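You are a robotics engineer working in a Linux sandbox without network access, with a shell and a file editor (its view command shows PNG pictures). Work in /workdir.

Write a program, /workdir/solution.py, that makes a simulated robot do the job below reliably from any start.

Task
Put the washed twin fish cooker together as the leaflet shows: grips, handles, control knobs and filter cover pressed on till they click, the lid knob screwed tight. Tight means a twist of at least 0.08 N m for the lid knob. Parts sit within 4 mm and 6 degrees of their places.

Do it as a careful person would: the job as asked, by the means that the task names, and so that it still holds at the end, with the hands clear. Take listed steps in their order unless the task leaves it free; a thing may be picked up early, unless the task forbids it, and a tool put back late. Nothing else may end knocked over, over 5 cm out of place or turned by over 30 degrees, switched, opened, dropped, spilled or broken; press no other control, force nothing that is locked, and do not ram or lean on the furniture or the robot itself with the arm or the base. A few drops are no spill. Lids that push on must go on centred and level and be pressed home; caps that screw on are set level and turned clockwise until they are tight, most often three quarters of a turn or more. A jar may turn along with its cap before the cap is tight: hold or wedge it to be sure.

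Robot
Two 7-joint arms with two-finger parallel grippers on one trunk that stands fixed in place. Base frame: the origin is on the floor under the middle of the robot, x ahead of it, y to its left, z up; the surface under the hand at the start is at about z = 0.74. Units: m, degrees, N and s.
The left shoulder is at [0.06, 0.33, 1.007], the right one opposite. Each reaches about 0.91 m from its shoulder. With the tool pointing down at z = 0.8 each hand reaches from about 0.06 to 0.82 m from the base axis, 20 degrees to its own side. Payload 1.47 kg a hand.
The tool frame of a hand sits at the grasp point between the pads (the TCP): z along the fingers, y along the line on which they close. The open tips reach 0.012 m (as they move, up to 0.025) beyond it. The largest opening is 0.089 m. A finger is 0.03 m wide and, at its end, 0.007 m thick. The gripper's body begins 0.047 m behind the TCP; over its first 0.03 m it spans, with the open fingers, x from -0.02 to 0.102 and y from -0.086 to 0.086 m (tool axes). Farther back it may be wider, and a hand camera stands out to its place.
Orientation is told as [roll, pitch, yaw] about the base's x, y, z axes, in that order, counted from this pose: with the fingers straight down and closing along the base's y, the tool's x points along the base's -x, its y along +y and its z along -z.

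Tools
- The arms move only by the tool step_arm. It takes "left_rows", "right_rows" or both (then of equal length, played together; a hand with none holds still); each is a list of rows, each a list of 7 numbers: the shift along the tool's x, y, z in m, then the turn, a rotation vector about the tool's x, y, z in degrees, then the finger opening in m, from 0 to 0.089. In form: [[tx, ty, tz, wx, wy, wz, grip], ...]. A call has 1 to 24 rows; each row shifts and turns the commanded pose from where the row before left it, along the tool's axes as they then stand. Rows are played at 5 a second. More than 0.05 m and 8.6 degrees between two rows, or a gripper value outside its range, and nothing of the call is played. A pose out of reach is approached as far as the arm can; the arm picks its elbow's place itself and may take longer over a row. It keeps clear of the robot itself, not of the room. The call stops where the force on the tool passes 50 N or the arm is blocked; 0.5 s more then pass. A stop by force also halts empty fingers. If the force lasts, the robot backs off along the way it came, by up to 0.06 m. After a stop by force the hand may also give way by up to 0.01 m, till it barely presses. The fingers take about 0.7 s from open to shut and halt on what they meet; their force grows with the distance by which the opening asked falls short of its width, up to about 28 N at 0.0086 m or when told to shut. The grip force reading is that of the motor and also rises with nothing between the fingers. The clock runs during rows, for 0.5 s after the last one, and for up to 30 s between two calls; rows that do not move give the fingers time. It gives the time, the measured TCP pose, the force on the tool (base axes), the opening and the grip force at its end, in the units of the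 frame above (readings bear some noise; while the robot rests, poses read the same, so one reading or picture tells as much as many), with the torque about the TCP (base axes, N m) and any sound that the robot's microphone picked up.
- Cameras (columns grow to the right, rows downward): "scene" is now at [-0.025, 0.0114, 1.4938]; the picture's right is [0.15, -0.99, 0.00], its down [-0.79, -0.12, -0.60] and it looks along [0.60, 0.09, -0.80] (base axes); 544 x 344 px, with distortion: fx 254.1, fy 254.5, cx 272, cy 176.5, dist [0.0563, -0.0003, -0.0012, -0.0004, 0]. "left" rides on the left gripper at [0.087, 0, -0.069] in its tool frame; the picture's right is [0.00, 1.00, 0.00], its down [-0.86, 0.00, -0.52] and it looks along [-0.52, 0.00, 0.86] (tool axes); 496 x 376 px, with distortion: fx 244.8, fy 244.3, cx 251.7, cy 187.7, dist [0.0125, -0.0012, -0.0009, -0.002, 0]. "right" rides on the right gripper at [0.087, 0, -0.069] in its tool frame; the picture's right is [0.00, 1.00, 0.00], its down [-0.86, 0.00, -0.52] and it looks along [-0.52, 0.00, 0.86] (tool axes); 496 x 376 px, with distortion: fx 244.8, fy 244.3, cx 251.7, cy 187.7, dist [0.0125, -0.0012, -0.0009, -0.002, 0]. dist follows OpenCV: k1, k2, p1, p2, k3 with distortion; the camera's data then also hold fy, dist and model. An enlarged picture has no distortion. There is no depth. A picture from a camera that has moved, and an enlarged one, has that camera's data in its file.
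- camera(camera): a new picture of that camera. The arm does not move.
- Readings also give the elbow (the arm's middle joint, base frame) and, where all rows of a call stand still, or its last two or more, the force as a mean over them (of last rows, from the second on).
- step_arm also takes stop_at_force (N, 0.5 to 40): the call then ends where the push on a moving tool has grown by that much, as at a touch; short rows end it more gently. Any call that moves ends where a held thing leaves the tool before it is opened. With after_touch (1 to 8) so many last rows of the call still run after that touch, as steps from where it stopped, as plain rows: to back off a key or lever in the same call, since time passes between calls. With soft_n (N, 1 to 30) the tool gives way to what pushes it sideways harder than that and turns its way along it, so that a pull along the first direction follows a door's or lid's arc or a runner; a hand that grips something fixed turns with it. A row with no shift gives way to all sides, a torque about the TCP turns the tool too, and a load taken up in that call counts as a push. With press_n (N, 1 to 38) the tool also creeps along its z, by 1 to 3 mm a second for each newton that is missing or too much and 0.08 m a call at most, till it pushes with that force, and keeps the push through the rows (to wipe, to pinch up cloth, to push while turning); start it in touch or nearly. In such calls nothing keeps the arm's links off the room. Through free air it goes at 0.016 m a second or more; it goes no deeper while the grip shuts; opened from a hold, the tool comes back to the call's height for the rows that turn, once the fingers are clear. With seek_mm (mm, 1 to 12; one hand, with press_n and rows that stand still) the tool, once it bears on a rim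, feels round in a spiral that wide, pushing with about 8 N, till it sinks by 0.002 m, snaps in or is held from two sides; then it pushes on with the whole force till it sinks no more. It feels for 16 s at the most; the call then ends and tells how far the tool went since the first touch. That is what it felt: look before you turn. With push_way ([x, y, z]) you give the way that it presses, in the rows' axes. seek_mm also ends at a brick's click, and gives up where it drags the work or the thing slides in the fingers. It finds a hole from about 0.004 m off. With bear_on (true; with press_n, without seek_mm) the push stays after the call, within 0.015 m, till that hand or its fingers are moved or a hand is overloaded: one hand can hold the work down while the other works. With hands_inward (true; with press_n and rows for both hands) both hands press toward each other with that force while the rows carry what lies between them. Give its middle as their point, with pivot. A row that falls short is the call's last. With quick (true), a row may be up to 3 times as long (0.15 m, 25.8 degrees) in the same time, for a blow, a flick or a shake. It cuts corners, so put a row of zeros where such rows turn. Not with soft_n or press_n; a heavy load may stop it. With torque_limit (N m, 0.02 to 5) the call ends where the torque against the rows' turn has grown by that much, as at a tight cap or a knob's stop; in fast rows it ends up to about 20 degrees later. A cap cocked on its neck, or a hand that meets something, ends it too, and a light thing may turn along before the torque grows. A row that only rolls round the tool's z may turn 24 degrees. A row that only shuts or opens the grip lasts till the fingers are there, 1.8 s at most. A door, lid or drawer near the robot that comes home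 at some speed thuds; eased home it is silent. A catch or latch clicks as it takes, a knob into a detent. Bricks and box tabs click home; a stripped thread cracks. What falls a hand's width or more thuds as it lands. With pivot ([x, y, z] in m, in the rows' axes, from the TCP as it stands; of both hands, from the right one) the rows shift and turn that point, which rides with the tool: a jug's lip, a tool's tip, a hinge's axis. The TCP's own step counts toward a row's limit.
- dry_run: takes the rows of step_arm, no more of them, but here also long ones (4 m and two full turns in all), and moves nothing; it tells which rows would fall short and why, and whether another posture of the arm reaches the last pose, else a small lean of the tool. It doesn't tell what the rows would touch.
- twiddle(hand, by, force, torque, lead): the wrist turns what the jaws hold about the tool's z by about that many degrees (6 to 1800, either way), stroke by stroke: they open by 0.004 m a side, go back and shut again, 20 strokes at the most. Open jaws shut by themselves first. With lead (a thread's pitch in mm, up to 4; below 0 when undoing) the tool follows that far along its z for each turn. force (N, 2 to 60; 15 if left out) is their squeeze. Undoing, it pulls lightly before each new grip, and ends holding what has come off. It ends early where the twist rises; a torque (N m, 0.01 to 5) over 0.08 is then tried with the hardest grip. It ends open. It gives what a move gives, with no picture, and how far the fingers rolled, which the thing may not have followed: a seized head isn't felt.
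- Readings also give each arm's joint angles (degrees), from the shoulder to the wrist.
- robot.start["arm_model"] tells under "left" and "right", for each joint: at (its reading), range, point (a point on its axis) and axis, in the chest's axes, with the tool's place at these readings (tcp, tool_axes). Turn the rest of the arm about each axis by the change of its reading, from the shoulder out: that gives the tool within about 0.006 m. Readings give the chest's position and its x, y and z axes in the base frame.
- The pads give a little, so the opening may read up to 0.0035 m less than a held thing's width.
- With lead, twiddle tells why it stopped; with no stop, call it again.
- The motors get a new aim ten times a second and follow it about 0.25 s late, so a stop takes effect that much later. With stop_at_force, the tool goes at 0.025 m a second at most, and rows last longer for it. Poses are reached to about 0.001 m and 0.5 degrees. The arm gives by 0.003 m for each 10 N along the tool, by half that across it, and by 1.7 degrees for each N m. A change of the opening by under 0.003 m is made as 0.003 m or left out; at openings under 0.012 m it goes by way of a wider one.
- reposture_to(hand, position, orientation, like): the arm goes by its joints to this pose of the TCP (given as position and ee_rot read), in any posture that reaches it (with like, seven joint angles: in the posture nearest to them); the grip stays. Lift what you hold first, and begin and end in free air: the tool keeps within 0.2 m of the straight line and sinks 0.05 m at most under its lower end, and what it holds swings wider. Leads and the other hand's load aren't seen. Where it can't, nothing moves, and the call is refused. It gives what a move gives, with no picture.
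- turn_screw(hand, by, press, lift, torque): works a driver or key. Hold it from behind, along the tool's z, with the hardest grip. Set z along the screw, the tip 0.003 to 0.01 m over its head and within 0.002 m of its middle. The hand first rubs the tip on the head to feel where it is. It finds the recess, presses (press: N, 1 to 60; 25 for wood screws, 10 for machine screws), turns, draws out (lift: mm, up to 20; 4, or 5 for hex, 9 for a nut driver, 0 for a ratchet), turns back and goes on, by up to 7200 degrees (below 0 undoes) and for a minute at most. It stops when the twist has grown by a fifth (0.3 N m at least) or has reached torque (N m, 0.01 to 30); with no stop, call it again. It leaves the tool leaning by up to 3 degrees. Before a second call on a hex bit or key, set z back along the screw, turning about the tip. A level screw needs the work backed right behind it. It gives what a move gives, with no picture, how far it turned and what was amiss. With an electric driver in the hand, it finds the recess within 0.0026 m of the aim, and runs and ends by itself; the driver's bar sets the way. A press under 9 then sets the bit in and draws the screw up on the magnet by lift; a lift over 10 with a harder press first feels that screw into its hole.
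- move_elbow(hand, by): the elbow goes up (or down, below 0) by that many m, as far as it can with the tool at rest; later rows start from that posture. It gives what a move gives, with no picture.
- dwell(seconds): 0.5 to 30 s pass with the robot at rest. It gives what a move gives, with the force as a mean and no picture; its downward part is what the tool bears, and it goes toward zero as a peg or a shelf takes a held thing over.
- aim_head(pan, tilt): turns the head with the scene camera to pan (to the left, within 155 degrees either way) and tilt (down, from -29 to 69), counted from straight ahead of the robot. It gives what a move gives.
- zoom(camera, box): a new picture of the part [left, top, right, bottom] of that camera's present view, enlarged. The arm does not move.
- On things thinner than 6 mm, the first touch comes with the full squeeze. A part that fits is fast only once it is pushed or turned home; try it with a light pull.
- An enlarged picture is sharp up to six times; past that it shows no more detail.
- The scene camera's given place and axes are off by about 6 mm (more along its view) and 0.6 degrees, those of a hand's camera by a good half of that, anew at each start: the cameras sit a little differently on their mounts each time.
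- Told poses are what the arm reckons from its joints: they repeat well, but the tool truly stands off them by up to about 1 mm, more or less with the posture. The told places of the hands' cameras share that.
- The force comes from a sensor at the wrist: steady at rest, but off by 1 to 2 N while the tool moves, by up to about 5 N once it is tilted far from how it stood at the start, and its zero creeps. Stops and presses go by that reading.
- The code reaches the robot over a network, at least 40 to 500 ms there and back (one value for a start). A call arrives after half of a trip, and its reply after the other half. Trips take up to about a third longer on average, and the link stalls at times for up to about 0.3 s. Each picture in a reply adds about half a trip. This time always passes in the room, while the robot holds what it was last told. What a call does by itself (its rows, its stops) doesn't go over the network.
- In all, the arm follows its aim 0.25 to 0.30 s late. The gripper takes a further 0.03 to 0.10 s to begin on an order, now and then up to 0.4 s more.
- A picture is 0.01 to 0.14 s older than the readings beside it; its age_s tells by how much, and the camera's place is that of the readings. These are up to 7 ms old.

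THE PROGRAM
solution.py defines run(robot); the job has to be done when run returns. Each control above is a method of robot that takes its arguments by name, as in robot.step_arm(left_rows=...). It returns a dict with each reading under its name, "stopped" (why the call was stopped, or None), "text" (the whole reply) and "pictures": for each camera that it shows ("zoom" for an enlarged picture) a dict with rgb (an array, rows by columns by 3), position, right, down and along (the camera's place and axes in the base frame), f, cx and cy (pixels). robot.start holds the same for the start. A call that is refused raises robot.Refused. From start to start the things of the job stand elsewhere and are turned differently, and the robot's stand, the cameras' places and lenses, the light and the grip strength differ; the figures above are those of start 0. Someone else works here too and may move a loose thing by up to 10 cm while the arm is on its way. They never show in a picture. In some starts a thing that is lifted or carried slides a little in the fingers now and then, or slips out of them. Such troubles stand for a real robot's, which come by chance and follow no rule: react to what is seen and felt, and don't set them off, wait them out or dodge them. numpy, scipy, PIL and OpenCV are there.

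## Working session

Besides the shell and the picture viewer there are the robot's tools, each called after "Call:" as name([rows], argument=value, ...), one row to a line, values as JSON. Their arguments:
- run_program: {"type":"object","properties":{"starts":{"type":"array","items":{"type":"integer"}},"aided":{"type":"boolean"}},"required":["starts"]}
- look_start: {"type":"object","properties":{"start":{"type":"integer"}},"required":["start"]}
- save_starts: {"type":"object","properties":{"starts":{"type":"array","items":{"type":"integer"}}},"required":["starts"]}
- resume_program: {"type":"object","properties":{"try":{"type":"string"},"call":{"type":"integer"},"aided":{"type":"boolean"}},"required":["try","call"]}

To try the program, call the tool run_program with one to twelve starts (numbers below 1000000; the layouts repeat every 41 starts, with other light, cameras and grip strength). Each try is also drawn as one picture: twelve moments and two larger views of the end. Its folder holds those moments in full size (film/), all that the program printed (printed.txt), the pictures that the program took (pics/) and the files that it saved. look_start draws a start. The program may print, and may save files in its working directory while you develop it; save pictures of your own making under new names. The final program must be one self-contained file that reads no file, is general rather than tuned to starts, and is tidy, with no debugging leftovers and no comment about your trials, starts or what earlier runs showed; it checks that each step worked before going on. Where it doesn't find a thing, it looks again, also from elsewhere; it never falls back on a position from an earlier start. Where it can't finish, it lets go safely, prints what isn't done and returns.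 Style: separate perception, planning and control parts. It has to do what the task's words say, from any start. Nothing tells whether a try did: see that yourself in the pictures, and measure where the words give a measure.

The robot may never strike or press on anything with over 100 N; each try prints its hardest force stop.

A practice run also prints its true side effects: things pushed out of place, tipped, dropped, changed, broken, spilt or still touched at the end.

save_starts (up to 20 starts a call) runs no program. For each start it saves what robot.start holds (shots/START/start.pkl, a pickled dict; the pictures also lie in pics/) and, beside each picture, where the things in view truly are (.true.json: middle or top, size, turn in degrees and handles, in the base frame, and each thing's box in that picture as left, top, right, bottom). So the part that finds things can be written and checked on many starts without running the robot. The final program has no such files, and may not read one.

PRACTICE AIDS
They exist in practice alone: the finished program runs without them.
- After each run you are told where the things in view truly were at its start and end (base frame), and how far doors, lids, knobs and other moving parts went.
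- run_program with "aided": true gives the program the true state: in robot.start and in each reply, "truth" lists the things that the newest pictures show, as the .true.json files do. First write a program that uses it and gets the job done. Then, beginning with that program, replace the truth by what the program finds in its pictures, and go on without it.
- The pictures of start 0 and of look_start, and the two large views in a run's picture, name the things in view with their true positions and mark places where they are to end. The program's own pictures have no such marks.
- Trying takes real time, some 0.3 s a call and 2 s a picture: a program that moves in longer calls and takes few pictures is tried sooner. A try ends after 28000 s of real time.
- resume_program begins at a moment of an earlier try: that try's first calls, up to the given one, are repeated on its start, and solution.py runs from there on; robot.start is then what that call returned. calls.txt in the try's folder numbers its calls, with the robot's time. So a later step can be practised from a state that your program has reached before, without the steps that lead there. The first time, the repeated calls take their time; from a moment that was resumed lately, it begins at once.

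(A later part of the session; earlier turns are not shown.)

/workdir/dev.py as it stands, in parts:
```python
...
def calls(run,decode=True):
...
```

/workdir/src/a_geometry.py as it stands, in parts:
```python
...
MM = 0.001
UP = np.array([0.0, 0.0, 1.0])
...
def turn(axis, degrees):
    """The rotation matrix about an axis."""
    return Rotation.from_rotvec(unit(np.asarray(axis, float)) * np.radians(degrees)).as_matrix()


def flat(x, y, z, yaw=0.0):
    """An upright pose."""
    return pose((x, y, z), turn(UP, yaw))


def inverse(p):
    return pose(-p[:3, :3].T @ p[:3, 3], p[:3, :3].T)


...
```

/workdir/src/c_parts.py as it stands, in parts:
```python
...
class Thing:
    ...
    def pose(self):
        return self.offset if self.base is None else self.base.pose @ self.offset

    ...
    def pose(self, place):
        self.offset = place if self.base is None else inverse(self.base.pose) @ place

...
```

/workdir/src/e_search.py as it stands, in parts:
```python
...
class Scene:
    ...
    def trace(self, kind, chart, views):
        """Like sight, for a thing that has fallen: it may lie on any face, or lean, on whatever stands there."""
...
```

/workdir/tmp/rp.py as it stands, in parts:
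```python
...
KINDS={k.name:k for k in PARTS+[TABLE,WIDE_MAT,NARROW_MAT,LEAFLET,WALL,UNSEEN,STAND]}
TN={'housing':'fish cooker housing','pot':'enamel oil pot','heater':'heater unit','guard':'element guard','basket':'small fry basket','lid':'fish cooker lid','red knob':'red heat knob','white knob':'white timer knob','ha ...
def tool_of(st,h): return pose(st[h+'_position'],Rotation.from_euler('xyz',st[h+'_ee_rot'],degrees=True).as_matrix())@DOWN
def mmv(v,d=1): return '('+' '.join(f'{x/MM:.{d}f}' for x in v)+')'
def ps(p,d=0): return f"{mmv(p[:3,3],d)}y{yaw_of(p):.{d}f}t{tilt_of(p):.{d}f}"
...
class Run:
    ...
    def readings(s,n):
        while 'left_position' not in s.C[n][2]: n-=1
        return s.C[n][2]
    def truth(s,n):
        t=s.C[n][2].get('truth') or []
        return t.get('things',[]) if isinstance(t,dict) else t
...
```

```bash
cd /workdir; export OMP_NUM_THREADS=1 OPENBLAS_NUM_THREADS=1; cat > tmp/g1.py <<'EOF'
from rp import *
for r in sys.argv[1:]:
    R=Run(r); last=None; H=None
    for n,(k,kw,rep) in enumerate(R.C):
        T=R.truth(n) if isinstance(rep,dict) else []
        g=[t for t in T if t['name']=='element guard']; p=[t for t in T if t['name']=='enamel oil pot']
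        if g and p and np.linalg.norm(np.array(g[0]['centre'][:2])-p[0]['centre'][:2])<0.03:
            d=turn(UP,-p[0]['yaw'])@(np.array(g[0]['centre'])-p[0]['centre'])*1e3
            if last is None or np.linalg.norm(d-last)>1.9:
                print(r,n,k,np.round(d,1),g[0]['yaw']-p[0]['yaw']); last=d
    print([ (l.split()[0],l.split()[3]) for l in open(R.dir+'/trace.txt') if ' STEP ' in l][7:])
EOF
python tmp/g1.py 039_start170 039_start178 038_start142 039_start173 039_start169 2>&1 | cut -c1-250
```

```text
039_start170 295 step_arm [ -0.2  -6.1 146. ] 0.0
039_start170 297 step_arm [ -0.4  -4.1 148. ] 0.0
039_start170 299 step_arm [ 0.7 -5.  12. ] 0.0
039_start170 302 step_arm [-0.4 -4.1 -2. ] 0.0
039_start170 828 twiddle [  1.2 -16.   -2. ] 0.0
[('263', '7'), ('310', '8'), ('378', '9'), ('405', '10'), ('432', '11'), ('644', '12'), ('672', '13'), ('716', '14'), ('773', '15'), ('870', '16')]
039_start178 568 step_arm [  0.9  -4.  146. ] 0.0
039_start178 570 step_arm [ -1.1  -4.  148. ] 0.0
039_start178 571 step_arm [  0.8  -6.  147. ] 0.0
039_start178 573 step_arm [-1.2 -5.  14. ] 0.0
039_start178 575 step_arm [-0.2 -6.  12. ] 0.0
039_start178 576 step_arm [-0.1 -4.  -2. ] 0.0
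039_start178 1118 step_arm [ -1.6 -16.   -2. ] 0.0
[('492', '7'), ('582', '8'), ('635', '9'), ('673', '10'), ('895', '11'), ('1012', '12'), ('1052', '13'), ('1178', '14'), ('1236', '15'), ('1358', '16')]
038_start142 586 step_arm [  0.6  -6.  147. ] 181.0
038_start142 588 step_arm [ 0.5 -5.  13. ] 181.0
038_start142 590 step_arm [ 0.7 -7.  12. ] 181.0
038_start142 591 step_arm [ 1.6 -5.9 -2. ] 181.0
038_start142 964 step_arm [  3.7 -15.7  -2. ] 180.0
[('523', '7'), ('598', '8'), ('672', '9'), ('708', '10'), ('855', '11'), ('902', '12'), ('926', '13'), ('1012', '14'), ('1078', '15'), ('1148', '16')]
039_start173 427 step_arm [ -1.1  -4.  137. ] 0.0
039_start173 429 step_arm [ -1.2  -6.  145. ] 0.0
039_start173 431 step_arm [ -1.2  -5.  143. ] 0.0
039_start173 432 step_arm [-2.2 -5.9 13. ] 0.0
039_start173 436 step_arm [-1.1 -4.  -2. ] 0.0
039_start173 456 step_arm [ 1.9 -4.1 -2. ] 0.0
[('394', '7'), ('445', '8'), ('530', '9'), ('550', '10'), ('598', '11'), ('740', '12'), ('807', '13'), ('892', '14'), ('1021', '15'), ('1093', '16')]
039_start169 355 step_arm [  1.2  -2.9 144. ] 0.0
039_start169 357 step_arm [ 2.3 -3.9 13. ] 0.0
039_start169 359 step_arm [ 2.2 -2.9 -2. ] 0.0
039_start169 971 twiddle [ 0.3 -3.  -2. ] 1.0
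[('324', '7'), ('366', '8'), ('403', '9'), ('445', '10'), ('475', '11'), ('513', '12'), ('538', '13'), ('713', '14'), ('926', '15'), ('981', '16')]
```

```bash
cd /workdir; export OMP_NUM_THREADS=1 OPENBLAS_NUM_THREADS=1; cat > tmp/g2.py <<'EOF'
from rp import *
r,a,b=sys.argv[1],int(sys.argv[2]),int(sys.argv[3]); R=Run(r); prev=None
for n in range(a,b):
    k,kw,rep=R.C[n]
    T=R.truth(n) if isinstance(rep,dict) else []
    s=' '.join(f"{t['name'][:5]}{mmv(np.array(t['centre']),0)}y{t['yaw']}" for t in T if t['name'] in('element guard','enamel oil pot','small fry basket','fish cooker lid'))
    if s!=prev: print(n,k,{x:y for x,y in kw.items() if 'rows' not in x and x not in('box',)},round(rep.get('clock',0),1),mmv(np.array(R.readings(n)['left_position']),0),'|',s)
    prev=s
EOF
python tmp/g2.py 039_start170 780 835 | cut -c1-260;  python tmp/g2.py 039_start178 1100 1122 | cut -c1-260; python tmp/g2.py 038_start142 940 970 | cut -c1-260
```

```text
780 zoom {'camera': 'right'} 0 (471 620 1157) | ename(615 253 818)y172.0 eleme(617 257 816)y172.0 small(672 273 836)y172.0 small(566 289 836)y172.0 fish (616 252 876)y172.0
825 step_arm {'stop_at_force': 4} 1577.9 (621 294 914) | ename(615 253 818)y172.0 eleme(617 257 816)y172.0 small(672 273 836)y172.0 small(566 289 836)y172.0 fish (615 252 876)y173.0
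828 twiddle {'hand': 'left', 'by': 720, 'force': 15, 'torque': 0.13, 'lead': 1.0} 1623.5 (621 294 913) | ename(615 253 818)y172.0 eleme(616 269 816)y172.0 small(672 281 836)y173.0 small(566 293 836)y172.0 fish (615 253 876)y172.0
829 twiddle {'hand': 'left', 'by': 720, 'force': 15, 'torque': 0.13, 'lead': 1.0} 1683.6 (622 295 912) | ename(615 253 818)y172.0 eleme(616 268 816)y172.0 small(673 281 836)y173.0 small(566 294 836)y172.0 fish (615 252 876)y171.0
1100 step_arm {} 1984.1 (492 -64 894) | ename(567 264 818)y-88.0 eleme(563 264 816)y-88.0 small(536 316 836)y-88.0 small(540 211 836)y-88.0 fish (567 264 876)y-88.0
1118 step_arm {'stop_at_force': 4} 2013.3 (589 265 915) | ename(567 264 818)y-88.0 eleme(551 265 816)y-88.0 small(531 317 836)y-89.0 small(532 212 836)y-90.0 fish (567 264 876)y-88.0
940 step_arm {'stop_at_force': 6} 1866.3 (470 620 1157) | ename(501 262 818)y-96.0 eleme(494 261 816)y85.0 small(477 317 836)y-95.0 small(468 211 836)y-96.0 fish (501 262 876)y-97.0
947 reposture_to {'hand': 'right', 'position': [0.5, -0.2401, 1.557], 'orientation': [-28.878136446133492, 89.99999999999999, 162.6819943480843], 'like': [-25.644148765556967, -31.500884350081616, 22.00851953517685, 95.35094212500674, 42.461960405917, 26.96391
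948 reposture_to {'hand': 'right', 'position': [0.62505927307354, -0.14914564125689544, 1.2871889149472406], 'orientation': [-49.87082108438481, 3.437777725863299, 135.93461779479878], 'like': [22.77792561722152, -3.550442175040809, -12.045740232411577, 89.675
964 step_arm {'stop_at_force': 4} 1909.2 (522 259 914) | ename(500 262 818)y-96.0 eleme(484 260 816)y84.0 small(470 317 836)y-94.0 small(462 211 836)y-95.0 fish (501 262 876)y-96.0
```

```bash
cd /workdir; export OMP_NUM_THREADS=1 OPENBLAS_NUM_THREADS=1; sed -n 1,215p src/c_parts.py
```

```text
TABLE_TOP, MAT_TOP = 0.740, 0.748
ROUND = 1e-6


def housing_shape():
    s = Shape(3)
    outer, inner = centred(240.0, 200.0, 12.0), centred(230, 190, 7)
    s.prism(outer, 16, 125, 2.0, SHINY, foot=False)
    s.walls(outer, inner, 16, 125)
    s.prism(centred(244.5, 204.5, 14.0), 6.2, 17.1, 4.0, shade=1)
    s.solid(-120, 120, -100, 100, 0, 14)
    s.block(-59.2, 59.2, 99, 155.1, 8, 94.5, 1, shade=1)
    s.tint(DARK, (-20, 0, 20), (120, 140), 94)
    for side in (-1, 1):
        s.post(side * 40.0, 132.2, 8.1, 94.5, 110, foot=False)
        s.paint(circle(1.8, side * 40.0, 132.2, 6), 115.4, 0)
        s.block(*sorted((side * 119, side * 150.7)), -59.1, 19.5, 82.1, 89.8, 0.7, crease=True)
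        for y in (-45.7, 4.8):
            s.post(side * 140.8, y, 7.1, 89.8, 103.2, 0.5, foot=False, crease=True)
    holder, hollow = rectangle(119.2, 161.9, 44.1, 95.9, 4), rectangle(123.3, 159.5, 46.8, 93.6, 1.5)
    s.prism(holder, 61.4, 80.4, 1.2, shade=1)
    s.prism(hollow[::-1], 64, 80.4, 0.5, foot=False, crease=True)
    s.walls(holder, hollow, 61.4, 80.4)
    s.solid(120, 162, 44, 96, 62, 64)
    return s


def pot_shape():
    s = Shape(4)
    flange, wall, inner = centred(245.4, 205.5), centred(225, 183.5, 7), centred(217, 177, 5)
    s.prism(flange, 98, 100)
    s.prism(inner[::-1], 0, 100, 0.5, foot=False, crease=True)
    s.walls(flange, inner, 98, 100)
    s.walls(wall, inner, 0, 98)
    s.solid(-109, 109, -89, 89, 0, 3)
    s.tint(DARK, (-60, 0, 60), (-40, 40), 3)
    return s


def heater_shape():
    s = Shape(3)
    s.block(-64.6, 64.6, 64.6, 112, 82.4, 128.2, 1.5, shade=1)
    s.solid(-64.6, 64.6, 64.6, 112, 63, 82.4)
    s.tint(DARK, (-58, -12, 12, 58), (72, 104), 128)
    for side in (-1, 1):
        s.post(side * 38, 88.2, 6, 128.2, 138, 0.8, foot=False, crease=True)
        for angle in range(-30, 211, 30):
            s.paint(rectangle(17, 22.2, -1.2, 1.2) @ turn(UP, angle)[:2, :2].T + (side * 38, 88.2), 128.2, -1)
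        bends = [(21, 72, 108.5), (21, 32.4, 108.5), (21, 32.4, 10.2), (21, 2.7, 10.2), (82, 2.7, 10.2),
                 (82, -109, 10.2), (28, -109, 10.2), (28, -37, 10.2), (0, -37, 10.2)]
        s.tube(np.array(bends) * (side, 1, 1), 7.4, 10, 1)
        s.solid(side * 82 - 2, side * 82 + 2, -60, -50, 0, 8)
    return s


def mark_shape(z, shade, *outlines):
    """Marks on a thing's top or, at height 0, holes in its underside."""
    s = Shape(0.7)
    for outline in outlines:
        s.paint(outline, z, shade, UP if z else -UP)
    return s


def grip_marks_shape():
    """The pin holes in a grip's underside, and the groove under its cap."""
    s = mark_shape(0, 1, circle(4.9, 0, -25), circle(4.9, 0, 25))
    for side in (-1, 1):
        s.line((11.5 * side, -35, 13.9), (11.5 * side, 35, 13.9), unit(np.array([side, 0, -0.05])), (side, 0, 0), 0.0, 1, True)
    return s


def knob_shape(colour):
    s = Shape(2)
    s.post(0, 0, 30, 0, 10.8, 0.5)
    s.post(0, 0, 29, 10.8, 17, 2, foot=False, crease=True)
    s.spacing = 1
    s.paint(rectangle(-1, 1, -13, -3), 17, 1)
    s.tint(colour, (-7, 7), (-5, 0, 5), 14)
    return s


def guard_shape():
    s = Shape(3)
    s.prism(centred(199.6, 139.4), 0, 3.0, 0.5)
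    s.prism(centred(190.0, 129.8)[::-1], 0, 3.0, foot=False)
    s.solid(-100, 100, -70, 70, 0, 1)
    s.block(-2.0, 2.0, -30.0, 30.0, 3, 60.0, 1, foot=False)
    s.spacing = 26
    for slat in range(-8, 9):
        s.paint(centred(6.3, 129.8, 0, slat * 11.05), 2.0, 0)
    return s


def basket_shape():
    s = Shape(3)
    rim, inner = centred(90.3, 130.1, 4), centred(86.3, 126.1, 1)
    s.prism(rim, 56, 59, 0.5)
    s.prism(inner[::-1], 56, 59, 0.5)
    s.walls(rim, inner, 0, 59)
    s.solid(-44, 44, -64, 64, 0, 2)
    s.block(-11.4, 11.4, -101.6, -63.6, 80, 83.4, 0.3)
    s.block(-11.4, 11.4, -66.6, -63.6, 59, 80, 0.3, foot=False)
    s.block(-3.9, 3.9, -94.7, -80.7, 83.4, 93.8, 1, foot=False, crease=True)
    return s


def lid_shape():
    s = Shape(3)
    half = [(35.7, -102.7), (35.7, -69.7), (70.3, -69.7), (70.3, -102.7), (122.7, -102.7), (122.7, 102.7),
            (33.5, 102.7), (33.5, 65.7)]
    s.prism(np.vstack([half, np.array(half)[::-1] * (-1, 1)]), 6.7, 10.5, 0.5)
    s.solid(-122.7, 122.7, -69.7, 65.7, 6.7, 10.5)
    s.solid(-35.7, 35.7, -102.7, -69.7, 6.7, 10.5)
    s.solid(-100, 100, -60, 60, 0, 6.7)
    for side in (-1, 1):
        s.solid(*sorted((side * 70.3, side * 122.7)), -102.7, -69.7, 6.7, 10.5)
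        s.solid(*sorted((side * 33.5, side * 122.7)), 65.7, 102.7, 6.7, 10.5)
        frame = [(33, 25), (12.3, 25), (12.3, 22), (30, 22), (30, -22), (12.3, -22), (12.3, -25), (33, -25)]
        s.prism(np.array(frame) * side + (0, 22), 10.5, 28.9, 0.3, shade=1)
        s.solid(*sorted((side * 30, side * 33)), -3, 47, 10.5, 28.9)
        for y in (-3, 44):
            s.solid(*sorted((side * 12.3, side * 33)), y, y + 3, 10.5, 28.9)
    for slot in range(6):
        s.paint(centred(3.9, 31.8, 0, (slot - 2.5) * 8.4, 22), 10.5, 1)
    s.post(0, -41.8, 5.8, 10.5, 21.7, 0.8, foot=False, crease=True)
    s.tint(GREY, (-90, -55, 55, 90), (-50, 0, 50), 10)
    return s


def cup_shape():
    s = Shape(2)
    outer, inner = centred(32.7, 42.5, 4), centred(27, 36.7, 1.5)
    s.prism(outer, 0, 40, 1.2)
    s.prism(inner[::-1], 0, 40, 1, foot=False)
    s.solid(-16, 16, -21, 21, 0, 39)
    s.tint(ORANGE, (-10, 0, 10), (-15, 0, 15), 32)
    return s


def grip_shape():
    s = Shape(2)
    s.block(-11.5, 11.5, -41.7, 41.7, 0, 14, 0.3, shade=1)
    s.block(-11.5, 11.5, -41.7, 41.7, 14, 23.4, 3, shade=1, foot=False)
    s.tint(DARK, (-5, 5), (-34, -17, 0, 17, 34), 18)
    return s


def handle_shape():
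    s = Shape(2)
    s.block(-11.7, 11.7, 30.6, 60.2, 0, 17.7, 1.2, shade=1)
    s.block(-10.8, 10.8, -59, 30.6, 1.2, 16.4, 3)
    s.tint(DARK, (-5, 5), (38, 45, 52), 14)
    s.tint(RED, (-4, 4), (-50, -33, -15, 2, 20), 13)
    return s


def filter_shape(colour):
    s = Shape(2)
    s.block(-28.4, 28.4, -20.3, 20.3, 0, 8.8, 0.8, shade=1 if colour == DARK else 0)
    s.tint(colour, (-22, -8, 8, 22), (-14, 0, 14), 8)
    return s


def cover_shape():
    s = Shape(2)
    s.block(-36.8, 36.8, -28.8, 28.8, 0, 12, 1, shade=1)
    for slot in range(7):
        s.paint(centred(4.3, 38.3, 0, (slot - 3) * 8.7), 12, -1)
    s.tint(DARK, (-28, -10, 10, 28), (-24, 24), 11)
    return s


def lid_knob_shape():
    s = Shape(1.5)
    s.post(0, 0, 33.4, 15.2, 28.2, 2, shade=1)
    s.post(0, 0, 17.5, 0, 15.2, 0.5, shade=1)
    s.prism(circle(2.8, count=12)[::-1], 0, 5, shade=-1, crease=True)
    s.tint(DARK, (-9, 0, 9), (-9, 0, 9), 21.5)
    return s


def fingers_shape():
    """The wide open fingers in the tool's frame."""
    s = Shape(1.5)
    for side in (-1, 1):
        s.block(-14.7, 14.7, *sorted((side * 44.5, side * 52.2)), -23, 11.4, shade=1, foot=False)
        s.solid(-16, 16, *sorted((side * 47, side * 58)), -30, -4)
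    return s


def slab_shape(width, depth, thickness, colour):
    s = Shape(8)
    s.prism(centred(width, depth), 0, thickness, foot=False)
    s.solid(-width / 2, width / 2, -depth / 2, depth / 2, 0, thickness)
    xs, ys = np.linspace(12 - width / 2, width / 2 - 12, 12), np.linspace(12 - depth / 2, depth / 2 - 12, 12)
    s.tint(colour, xs, ys[[0, -1]], thickness)
    s.tint(colour, xs[[0, -1]], ys, thickness)
    return s


def block_shape(*boxes):
    s = Shape(8)
    for box in boxes:
        s.solid(*box)
    return s


@dataclass(frozen=True)
class Pinch:
    """Two opposite faces for the pads, in mm. At yaw 0 they face along the thing's y, at roll 90 along its z.

    A slanted pinch holds a heavy thing by its flange, with the outer fingertip as a prop under it.
    """
```

```bash
cd /workdir; export OMP_NUM_THREADS=1 OPENBLAS_NUM_THREADS=1; cat > tmp/g3.py <<'EOF'
from rp import *
for a in sys.argv[1:]:
    r,a,b=a.split(':'); R=Run(r)
    for n in range(int(a),int(b)):
        k,kw,rep=R.C[n]
        if k in('camera','zoom'): continue
        print(n,k,{x:y for x,y in kw.items() if 'rows' not in x},len(kw.get('left_rows',[])),rep.get('stopped'),'|',' / '.join(l for l in rep['text'].split('\n') if not l.startswith(('left_j','right_','chest','head','left_elbow','truth','left_ee')))[:420])
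EOF
python tmp/g3.py 039_start170:825:830 039_start178:1116:1121 038_start142:962:966
```

```text
825 step_arm {'stop_at_force': 4} 16 stopped in row 11 (left hand): the force on the tool changed by as much as was asked; the commanded pose now lies on the row's line, as far along as the tool got | clock: 1577.9 / left_position: [0.6213, 0.2943, 0.9138] / left_wrist_force: [-0.2, 0.3, 0.6] / left_moment: [-0.01, 0.02, -0.01] / left_gripper_width: 0.0339 / left_finger_force: 27.7 / left joints allow a turn about the tool's z of: [260.0, -120.0] / stopped in row 11 (left hand): the force on the tool changed by as much as was asked; the commanded pose now lies on the row's line, as far along as the tool got
826 step_arm {'press_n': 4, 'push_way': [-0.16176960191678622, -0.2430683142819796, 0.956424796043997]} 6 None | clock: 1579.8 / left_position: [0.6212, 0.2943, 0.9138] / left_wrist_force: [0.4, 0.4, 4.1] / left_mean force: [0.03, 0.4, 3.64] / left_moment: [0.03, 0.07, 0.01] / left_gripper_width: 0.0339 / left_finger_force: 28.4 / left joints allow a turn about the tool's z of: [260.0, -120.0]
827 step_arm {'press_n': 1, 'push_way': [-0.16176960191678622, -0.2430683142819796, 0.956424796043997]} 6 None | clock: 1581.6 / left_position: [0.6213, 0.2944, 0.9138] / left_wrist_force: [0.1, 0.0, 0.3] / left_mean force: [-0.23, 0.19, 1.67] / left_moment: [0.0, -0.05, 0.0] / left_gripper_width: 0.0339 / left_finger_force: 28.2 / left joints allow a turn about the tool's z of: [260.0, -120.0]
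828 twiddle {'hand': 'left', 'by': 720, 'force': 15, 'torque': 0.13, 'lead': 1.0} 0 None | clock: 1623.5 / left_position: [0.6207, 0.2942, 0.9128] / left_wrist_force: [-0.4, 0.2, 0.0] / left_mean force: [-0.56, 0.18, 0.03] / left_moment: [-0.05, -0.07, -0.02] / left_gripper_width: 0.0501 / left_finger_force: 0.1 / fingers rolled: 720.0 / strokes: 5
829 twiddle {'hand': 'left', 'by': 720, 'force': 15, 'torque': 0.13, 'lead': 1.0} 0 the twist at the wrist rose to the torque asked for | clock: 1683.6 / left_position: [0.6217, 0.2946, 0.9124] / left_wrist_force: [-0.5, 0.1, -0.2] / left_mean force: [-0.63, 0.2, -0.09] / left_moment: [-0.04, -0.07, -0.02] / left_gripper_width: 0.0501 / left_finger_force: 0.2 / fingers rolled: 672.0 / strokes: 6 / stopped: the twist at the wrist rose to the torque asked for
1116 step_arm {'stop_at_force': 6} 6 None | clock: 2010.7 / left_position: [0.5888, 0.2645, 0.9271] / left_wrist_force: [0.9, -0.6, 1.1] / left_moment: [0.11, 0.14, -0.05] / left_gripper_width: 0.0408 / left_finger_force: 27.9 / left joints allow a turn about the tool's z of: [100.0, -260.0]
1118 step_arm {'stop_at_force': 4} 20 stopped in row 9 (left hand): the force on the tool changed by as much as was asked; the commanded pose now lies on the row's line, as far along as the tool got | clock: 2013.3 / left_position: [0.589, 0.2653, 0.9154] / left_wrist_force: [1.2, -0.3, 1.8] / left_moment: [0.07, 0.14, -0.05] / left_gripper_width: 0.0408 / left_finger_force: 27.8 / left joints allow a turn about the tool's z of: [100.0, -260.0] / stopped in row 9 (left hand): the force on the tool changed by as much as was asked; the commanded pose now lies on the row's line, as far along as the tool got
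1119 step_arm {} 3 None | clock: 2014.5 / left_position: [0.5884, 0.265, 0.9269] / left_wrist_force: [0.9, -0.6, 0.8] / left_moment: [0.1, 0.15, -0.05] / left_gripper_width: 0.0408 / left_finger_force: 28.0 / left joints allow a turn about the tool's z of: [100.0, -260.0]
1120 step_arm {} 6 None | clock: 2016.3 / left_position: [0.6165, 0.2658, 0.9869] / left_wrist_force: [1.0, -0.5, 1.1] / left_moment: [0.09, 0.15, -0.06] / left_gripper_width: 0.0408 / left_finger_force: 27.6 / left joints allow a turn about the tool's z of: [100.0, -260.0]
962 step_arm {'stop_at_force': 6} 6 None | clock: 1906.2 / left_position: [0.5219, 0.2587, 0.9276] / left_wrist_force: [-0.6, -0.2, -0.5] / left_moment: [0.0, -0.1, 0.03] / left_gripper_width: 0.0408 / left_finger_force: 27.9 / left joints allow a turn about the tool's z of: [80.0, -260.0] / hardest press of base, trunk or arm so far: 45 N / stops so far: 1, the hardest at 51 N
964 step_arm {'stop_at_force': 4} 19 stopped in row 9 (left hand): the force on the tool changed by as much as was asked; the commanded pose now lies on the row's line, as far along as the tool got | clock: 1909.2 / left_position: [0.5218, 0.2589, 0.9142] / left_wrist_force: [-0.3, -0.3, -0.1] / left_moment: [0.03, -0.08, 0.02] / left_gripper_width: 0.0408 / left_finger_force: 28.1 / left joints allow a turn about the tool's z of: [80.0, -260.0] / hardest press of base, trunk or arm so far: 45 N / stops so far: 1, the hardest at 51 N / stopped in row 9 (left hand): the force on the tool changed by as much as was 
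965 step_arm {} 1 None | clock: 1910.4 / left_position: [0.5218, 0.2589, 0.9141] / left_wrist_force: [-0.3, -0.2, -0.4] / left_mean force: [-0.36, -0.32, -0.34] / left_moment: [0.02, -0.06, 0.03] / left_gripper_width: 0.0488 / left_finger_force: 0.0 / left joints allow a turn about the tool's z of: [80.0, -260.0] / hardest press of base, trunk or arm so far: 45 N / stops so far: 1, the hardest at 51 N
```

```bash
cd /workdir; export OMP_NUM_THREADS=1 OPENBLAS_NUM_THREADS=1; cat > tmp/g4.py <<'EOF'
from rp import *
import os
def rel(T):
    p=[t for t in T if t['name']=='enamel oil pot']; g=[t for t in T if t['name']=='element guard']; l=[t for t in T if t['name']=='fish cooker lid']; b=[t for t in T if t['name']=='small fry basket']; h=[t for t in T if t['name']=='heater unit']
    if not(p and g and l and len(b)==2 and h): return None
    f=lambda t:turn(UP,-p[0]['yaw'])@(np.array(t['centre'])-p[0]['centre'])*1e3
    A=np.array([f(g[0]),*sorted(map(f,b),key=lambda v:v[0]),f(l[0]),f(h[0])])
    if np.abs(A[3,:2]).max()>8 or A[3,2]>61: return None
    if A[4,1]<0: A[:,:2]*=-1; A[[1,2]]=A[[2,1]]
    return A
for d in sorted(glob.glob('/workdir/runs/0[23][0189]_start*')):
    r=os.path.basename(d)
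    if r<'029': continue
    try: C=dev.calls(r,False)
    except Exception as e: continue
    ser=[]
    for n,(k,kw,rep) in enumerate(C):
        T=rep.get('truth') or [] if isinstance(rep,dict) else []
        T=T.get('things',[]) if isinstance(T,dict) else T
        A=rel(T)
        if A is not None: ser.append((n,k,A))
    if len(ser)<20: continue
    A0=np.median([a for n,k,a in ser[8:20]],0); A1=np.median([a for n,k,a in ser[-10:]],0)
    jumps=[(ser[i][0],ser[i][1][:4],np.round((ser[i][2]-ser[i-1][2])[:3,1]).astype(int).tolist()) for i in range(5,len(ser)) if np.abs(ser[i][2]-ser[i-1][2])[:3,:2].max()>3.3]
    s=lambda A:' '.join('%.0f,%.0f'%tuple(v[:2]) for v in A)
    print(r[:3],r[9:],s(A0),'->',s(A1-A0),jumps[:3],flush=True)
EOF
python tmp/g4.py 2>&1 | cut -c1-200
```

```text
029 41 1,-4 -53,-28 54,-29 0,0 1,44 -> 0,0 0,0 0,0 0,0 0,0 []
029 42 0,-3 -53,-27 54,-26 1,3 1,47 -> 0,-1 1,-2 1,0 -0,-2 -0,-1 []
029 43 -1,-2 -52,-26 53,-26 -1,2 -1,48 -> 0,-1 0,-1 0,-1 2,-1 0,-1 []
029 44 3,-6 -51,-28 56,-28 2,-0 2,45 -> 0,0 0,0 0,0 0,0 0,0 []
029 45 2,-5 -53,-28 53,-29 1,0 1,44 -> -1,-0 -1,-1 -1,-1 -1,-0 -2,-0 []
029 48 3,-6 -52,-33 53,-37 3,-1 3,45 -> 1,-10 2,-4 2,2 -1,1 -1,1 [(781, 'twid', [-10, -3, -2])]
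029 49 0,-5 -52,-30 56,-30 0,0 1,44 -> 0,1 -0,-1 -0,1 0,0 -1,1 []
030 44 -0,-5 -54,-29 53,-29 1,-1 3,45 -> 0,0 0,0 0,0 2,3 0,0 []
030 47 -0,-5 -52,-29 54,-28 -0,1 0,46 -> -1,-1 -1,-1 -2,-1 -1,-1 -1,-1 []
030 53 -0,-4 -56,-29 52,-29 -1,0 -2,43 -> 0,-0 2,-0 1,-1 1,-0 0,-0 []
030 54 0,-4 -53,-28 52,-29 1,0 0,45 -> -6,-1 -2,-2 -0,-0 -2,-0 -2,-0 [(613, 'step', [0, 0, -6]), (622, 'step', [-1, 0, 1]), (703, 'step', [0, 0, 6])]
030 55 -1,-4 -55,-28 51,-29 0,1 -1,45 -> 0,0 0,0 0,0 -1,-1 0,0 []
030 56 -1,-4 -54,-29 54,-29 -0,1 0,46 -> 0,0 0,0 0,0 0,0 0,0 []
030 57 1,-5 -53,-30 54,-30 1,-1 -3,44 -> -2,1 -1,0 -2,2 -2,1 -3,1 []
030 58 -1,-4 -52,-29 52,-29 0,0 0,45 -> -1,-0 -1,-0 -1,-0 0,0 -1,-0 []
030 59 -1,-5 -53,-28 54,-29 -1,1 0,45 -> -1,0 -0,-1 -1,0 -0,-1 -2,0 []
030 60 1,-3 -52,-28 53,-29 -0,1 0,46 -> 0,0 0,0 0,0 0,0 0,0 []
031 44 1,-6 -53,-30 53,-28 1,-1 1,45 -> 0,0 0,0 0,0 0,1 0,0 []
031 46 1,-4 -53,-31 54,-30 0,-1 -0,45 -> -0,1 0,1 -1,3 -0,1 -1,1 []
031 48 -1,-5 -53,-30 51,-29 0,0 -1,45 -> 0,0 0,0 0,0 -1,-1 0,0 []
031 49 -1,-3 -54,-28 52,-28 -0,1 -0,46 -> 0,0 0,0 0,0 0,0 0,0 []
031 50 -0,-4 -54,-29 52,-28 1,-0 -1,45 -> -2,0 1,0 1,-0 -2,0 -3,-0 []
031 51 -1,-5 -52,-29 53,-28 -0,2 -2,45 -> -0,1 0,0 -1,-0 0,0 -0,1 []
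031 52 -2,-4 -54,-28 52,-28 1,1 -3,47 -> 0,0 0,0 -0,1 -2,0 0,0 []
031 53 1,-4 -52,-28 52,-30 1,-0 1,45 -> 0,0 0,0 0,0 -2,-2 0,0 []
031 55 -1,-5 -52,-30 52,-29 0,0 1,44 -> 0,0 0,0 0,0 0,0 0,0 []
031 56 1,-3 -51,-30 54,-29 1,1 0,45 -> -1,-0 -2,-0 -1,-0 -2,-2 -1,-0 []
031 59 -2,-6 -54,-28 52,-30 0,-1 -0,45 -> 0,1 0,-1 -1,1 1,-0 -1,1 []
031 60 -1,-4 -53,-28 52,-29 0,0 0,45 -> 0,0 0,0 0,0 0,0 0,0 []
038 136 0,-4 -52,-31 53,-30 -0,1 -2,45 -> -0,1 -1,1 -0,2 0,-2 -0,1 []
038 137 -2,-5 -53,-30 52,-29 -1,0 -2,44 -> 3,-0 2,1 2,-0 2,1 3,1 []
038 138 2,-5 -52,-30 55,-29 0,-1 3,44 -> -1,1 1,2 -2,1 -1,2 -1,1 []
038 140 2,-4 -52,-28 55,-29 1,-1 1,46 -> 0,0 0,0 0,0 -0,1 0,0 []
038 141 0,-5 -54,-27 54,-29 0,0 -1,45 -> 0,1 1,0 0,1 0,1 -1,1 []
038 142 2,-7 -52,-30 54,-27 0,0 0,45 -> 3,-10 0,0 0,0 1,-1 1,0 [(964, 'step', [-9, -6, -5]), (982, 'step', [0, 6, 0]), (1001, 'step', [0, 0, 5])]
038 164 -1,-5 -55,-29 51,-30 0,0 -1,45 -> 0,1 2,1 1,2 0,0 -1,1 []
038 166 1,-5 -51,-29 57,-28 1,0 1,45 -> 0,0 0,0 0,0 0,0 0,0 []
038 167 -0,-6 -54,-27 52,-28 -0,-1 1,46 -> 0,0 2,-1 -0,-2 0,0 0,0 []
039 168 2,-6 -53,-31 55,-29 0,0 -0,43 -> 0,0 0,0 -1,-0 0,-1 0,0 []
039 169 1,-3 -52,-29 53,-28 -1,-0 1,46 -> -1,-0 -2,-0 -1,3 -0,1 -2,-0 []
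039 170 -1,-4 -54,-28 54,-29 -2,2 -0,45 -> 3,-11 1,-1 -1,1 1,-1 0,0 [(828, 'twid', [-12, -8, -4]), (844, 'step', [0, 6, 0]), (860, 'step', [0, 0, 6])]
039 173 2,-4 -55,-29 52,-28 0,0 -2,45 -> 0,0 0,0 0,0 -1,0 0,0 []
039 174 -1,-5 -53,-29 54,-27 0,0 -0,46 -> -1,1 -1,1 -2,1 -1,1 -1,1 []
039 177 -2,-6 -55,-29 50,-28 -1,1 -1,46 -> 0,1 1,1 1,1 0,-0 0,1 []
039 178 -0,-4 -53,-29 52,-29 -1,2 -0,45 -> -0,-12 2,-1 4,1 3,-3 1,-0 [(1118, 'step', [-12, -5, -8]), (1150, 'step', [0, 5, 0]), (1167, 'step', [0, 0, 8])]
039 179 1,-4 -54,-28 52,-31 -1,0 1,44 -> 0,0 0,-1 2,2 1,-0 -1,0 []
```

```bash
cd /workdir; export OMP_NUM_THREADS=1 OPENBLAS_NUM_THREADS=1; cat tmp/ds.py; ls runs/037_start123 runs/039_start170 | head -40
```

```text
"""jumps of things in the truth that no hand was near"""
from rp import *
import os
for d in sorted(glob.glob('/workdir/runs/03[018]_*')):
    try: R=Run(d.split('/')[-1])
    except Exception as e: continue
    steps=[(int(l.split()[0]),int(l.split()[3])) for l in open(d+'/trace.txt') if ' STEP ' in l]; out=[]; prev=None
    for n in range(1,len(R.C)):
        if 'left_position' not in R.C[n][2]: continue
        tr=R.truth(n); r=R.C[n][2]
        if prev and tr:
            pn,pt,pr=prev
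            for t in tr:
                c=[u for u in pt if u['name']==t['name']]
                if len(c)!=sum(u['name']==t['name'] for u in tr) or not c or 'board' in t['name']: continue
                u=min(c,key=lambda u:np.linalg.norm(np.subtract(u['centre'],t['centre']))); dd=np.subtract(t['centre'],u['centre'])
                held=any(x[h+'_finger_force']>5 and np.linalg.norm(np.subtract(x[h+'_position'],y['centre']))<0.045+0.55*max(y.get('size',[0.1])) for x,y in((r,t),(pr,u)) for h in('left','right'))
                if np.linalg.norm(dd[:2])>0.006 and abs(dd[2])<0.011 and (not held or t['name']=='element guard' and t['centre'][2]<0.82 and u['centre'][2]>0.81):
                    out.append(f"{([k for m,k in steps if m<n] or [-1])[-1]}@{n} {t['name'].split()[-1]} {np.linalg.norm(dd[:2])*1e3:.0f}")
        if tr: prev=n,tr,r
    print(d.split('/')[-1][-8:],out[:6],flush=True)
runs/037_start123:
calls.pkl
calls.txt
film
film.png
looks.pkl
pics
printed.txt
solution.py
state_0.pkl
state_1.pkl
state_10.pkl
state_11.pkl
state_12.pkl
state_13.pkl
state_14.pkl
state_15.pkl
state_16.pkl
state_2.pkl
state_3.pkl
state_4.pkl
state_5.pkl
state_6.pkl
state_7.pkl
state_8.pkl
state_9.pkl
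state_end.pkl
trace.txt

runs/039_start170:
calls.pkl
calls.txt
film
film.png
looks.pkl
pics
printed.txt
solution.py
state_0.pkl
state_1.pkl
```

```bash
cd /workdir; export OMP_NUM_THREADS=1 OPENBLAS_NUM_THREADS=1; sed -i "s#'/workdir/runs/03\[018\]_\*'#'/workdir/runs/0[23][0189]_start*'#" tmp/ds.py; sed -i "s#^    try: R=Run#    if d.split('/')[-1]<'029': continue\n    try: R=Run#" tmp/ds.py; python tmp/ds.py 2>&1 | cut -c1-150 | sed "s/'//g; s/_start/:/; s/start//"
```

```text
:41 []
:42 []
:43 [8@378 basket 86, 8@381 basket 15]
:44 []
:45 []
:46 []
:47 [8@321 basket 53]
:48 [7@383 guard 69, 12@565 handle 8, 12@565 handle 6, 15@742 handle 11, 15@781 guard 11]
:49 [14@649 filter 73, 14@652 filter 8]
:50 [8@459 basket 15, 8@459 basket 16, 8@566 basket 15, 8@572 basket 15, 8@572 basket 14, 8@573 basket 7]
:44 [15@692 guard 13, 15@692 knob 6, 15@692 handle 22, 15@692 handle 51, 15@692 grip 7, 15@695 handle 13]
:47 []
:51 []
:52 []
:53 []
:54 [1@89 grip 66]
:55 []
:56 []
:57 []
:58 []
:59 [3@209 cup 7, 3@209 grip 7]
:60 []
:44 []
:46 []
:48 [1@108 grip 82]
:49 []
:50 []
:51 []
:52 [7@284 basket 13, 7@285 cup 96, 7@285 grip 64]
:53 []
:55 []
:56 []
:59 []
:60 [6@289 knob 94]
135 []
136 []
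137 [8@305 basket 45]
138 [12@438 lid 7]
139 [2@197 basket 31]
140 []
141 []
142 [9@677 basket 74, 13@964 guard 10, 13@964 handle 6, 13@964 handle 7]
164 []
165 [8@440 handle 8]
166 []
167 [6@261 knob 80]
168 []
169 []
170 [15@828 guard 12, 15@828 handle 9]
171 [3@185 cup 11, 3@185 grip 9, 7@464 guard 17]
172 [3@203 pot 9]
173 []
174 []
175 [7@296 handle 9, 7@297 handle 6, 7@356 lid 31]
176 []
177 [9@386 basket 65]
178 [0@213 basket 14, 13@1118 guard 12, 13@1118 handle 8]
179 []
```

```bash
cd /workdir; export OMP_NUM_THREADS=1 OPENBLAS_NUM_THREADS=1; cat > tmp/g5.py <<'EOF'
from rp import *
for a in sys.argv[1:]:
    r,n=a.split(':'); n=int(n); R=Run(r)
    m=n-1
    while not R.truth(m): m-=1
    A,B=R.truth(m),R.truth(n); p=[t for t in A if t['name']=='fish cooker housing'][0]
    f=lambda t:turn(UP,-p['yaw'])@(np.array(t['centre'])-p['centre'])*1e3+(6.1,26.25,62.5)
    print(r,m,n,R.C[n][0],{x:y for x,y in R.C[n][1].items() if 'rows' not in x},'clock',R.readings(m)['clock'],R.readings(n)['clock'])
    T=inverse(flat(*p['centre'],p['yaw'])@pose(-np.array((6.1,26.25,62.5))*MM))@tool_of(R.readings(n),'left'); print('  tool',ps(T))
    for t in B:
        c=[u for u in A if u['name']==t['name']]
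        if not c: continue
        u=min(c,key=lambda u:np.linalg.norm(np.subtract(u['centre'],t['centre'])))
        if np.abs(f(t)-f(u)).max()>0.5 or t['yaw']!=u['yaw'] or t['tilt']!=u['tilt']: print('   ',t['name'][-12:],np.round(f(u)),np.round(f(t)-f(u)),t['yaw']-u['yaw'],u['tilt'],t['tilt'])
print(R.truth(n)[3])
EOF
python tmp/g5.py 039_start170:828 039_start178:1118 038_start142:964 029_start48:781 030_start54:613
```

```text
039_start170 827 828 twiddle {'hand': 'left', 'by': 720, 'force': 15, 'torque': 0.13, 'lead': 1.0} clock 1581.6 1623.5
  tool (1 -42 173)y59t180
    lement guard [-0. -5. 76.] [  2. -12.   0.] 0.0 0 0
    l fry basket [-53. -27.  96.] [ 1. -8.  0.] 1.0 0 0
    l fry basket [ 54. -30.  96.] [ 0. -4.  0.] 0.0 0 0
    h cooker lid [  1.   0. 136.] [ 0. -1.  0.] -1.0 0 0
    rease filter [  1.  23. 136.] [ 1. -1.  0.] -1.0 0 0
    rcoal filter [  1.  23. 145.] [ 1. -1.  0.] -1.0 0 0
    ed heat knob [-35. 132. 170.] [0. 0. 0.] 1.0 0 0
    e timer knob [ 41. 131. 170.] [-0.  1.  0.] 0.0 0 0
    asket handle [ -55. -141.  141.] [ 4. -9.  0.] 2.0 0 0
    asket handle [  52. -143.  141.] [ 2. -5.  0.] 1.0 0 0
039_start178 1117 1118 step_arm {'stop_at_force': 4} clock 2010.7 2013.3
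  tool (1 22 176)y-0t180
    heater unit [  1.  45. 101.] [ 1. -0.  0.] 0.0 0 0
    lement guard [ 1. -4. 76.] [ -1. -12.   0.] 0.0 0 0
    l fry basket [-52. -29.  96.] [-1. -5.  0.] -1.0 0 0
    l fry basket [ 53. -28.  96.] [-1. -8.  0.] -2.0 0 0
    drip cup [143.  70.  84.] [0. 1. 0.] 0.0 0 0
    rease filter [  1.  22. 164.] [ -1.   0. -11.] 0.0 0 0
    ed heat knob [-37. 133. 170.] [0. 0. 0.] 1.0 0 0
    e timer knob [ 39. 132. 170.] [0. 1. 0.] 1.0 0 0
    asket handle [  52. -142.  141.] [-3. -7.  0.] -1.0 0 0
    asket handle [ -53. -143.  141.] [-2. -4.  0.] -1.0 0 0
038_start142 963 964 step_arm {'stop_at_force': 4} clock 1906.2 1909.2
  tool (2 21 175)y-1t180
    amel oil pot [ 0. -0. 78.] [ 0. -1.  0.] 0.0 0 0
    lement guard [ 2. -7. 76.] [  2. -10.   0.] -1.0 0 0
    l fry basket [-52. -29.  96.] [ 1. -7.  0.] 1.0 0 0
    l fry basket [ 54. -29.  96.] [ 1. -6.  0.] 1.0 0 0
    h cooker lid [  0.  -0. 136.] [0. 0. 0.] 1.0 0 0
    rease filter [  0.  22. 164.] [  0.   0. -13.] 0.0 0 0
    e timer knob [ 40. 132. 170.] [-0.  1.  0.] 0.0 0 0
    asket handle [  53. -142.  141.] [ 2. -6.  0.] 1.0 0 0
    asket handle [ -52. -143.  141.] [ 3. -7.  0.] 1.0 0 0
029_start48 780 781 twiddle {'hand': 'left', 'by': 720, 'force': 15, 'torque': 0.15, 'lead': 1.0} clock 1271.5 1321.8
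  tool (-3 -41 173)y58t179
    amel oil pot [-2.  1. 78.] [ 0. -1.  0.] 0.0 0 0
    lement guard [ 1. -5. 76.] [  1. -11.   0.] 0.0 0 0
    l fry basket [-54. -32.  96.] [ 1. -4.  0.] 0.0 0 0
    l fry basket [ 51. -33.  96.] [ 0. -3.  0.] 2.0 0 0
    rease filter [ -2.  23. 136.] [0. 0. 0.] -1.0 0 0
    asket handle [  38. -146.  141.] [ 4. -4.  0.] 2.0 0 0
    asket handle [ -55. -146.  141.] [ 2. -4.  0.] 0.0 0 0
    lid knob [ -4. -41. 150.] [ 0.  0. -2.] 0.0 0 0
030_start54 612 613 step_arm {'stop_at_force': 9} clock 1211.3 1213.2
  tool (53 -98 161)y90t180
    l fry basket [ 50. -30.  96.] [ 3. -6.  0.] -3.0 0 0
    asket handle [  57. -143.  141.] [-5. -7.  0.] -4.0 0 0
{'name': 'element guard', 'centre': [0.513, 0.212, 0.816], 'size': [0.2, 0.14, 0.06], 'yaw': 88.0, 'tilt': 0, 'foot_top_z': [0.786, 0.846]}
```

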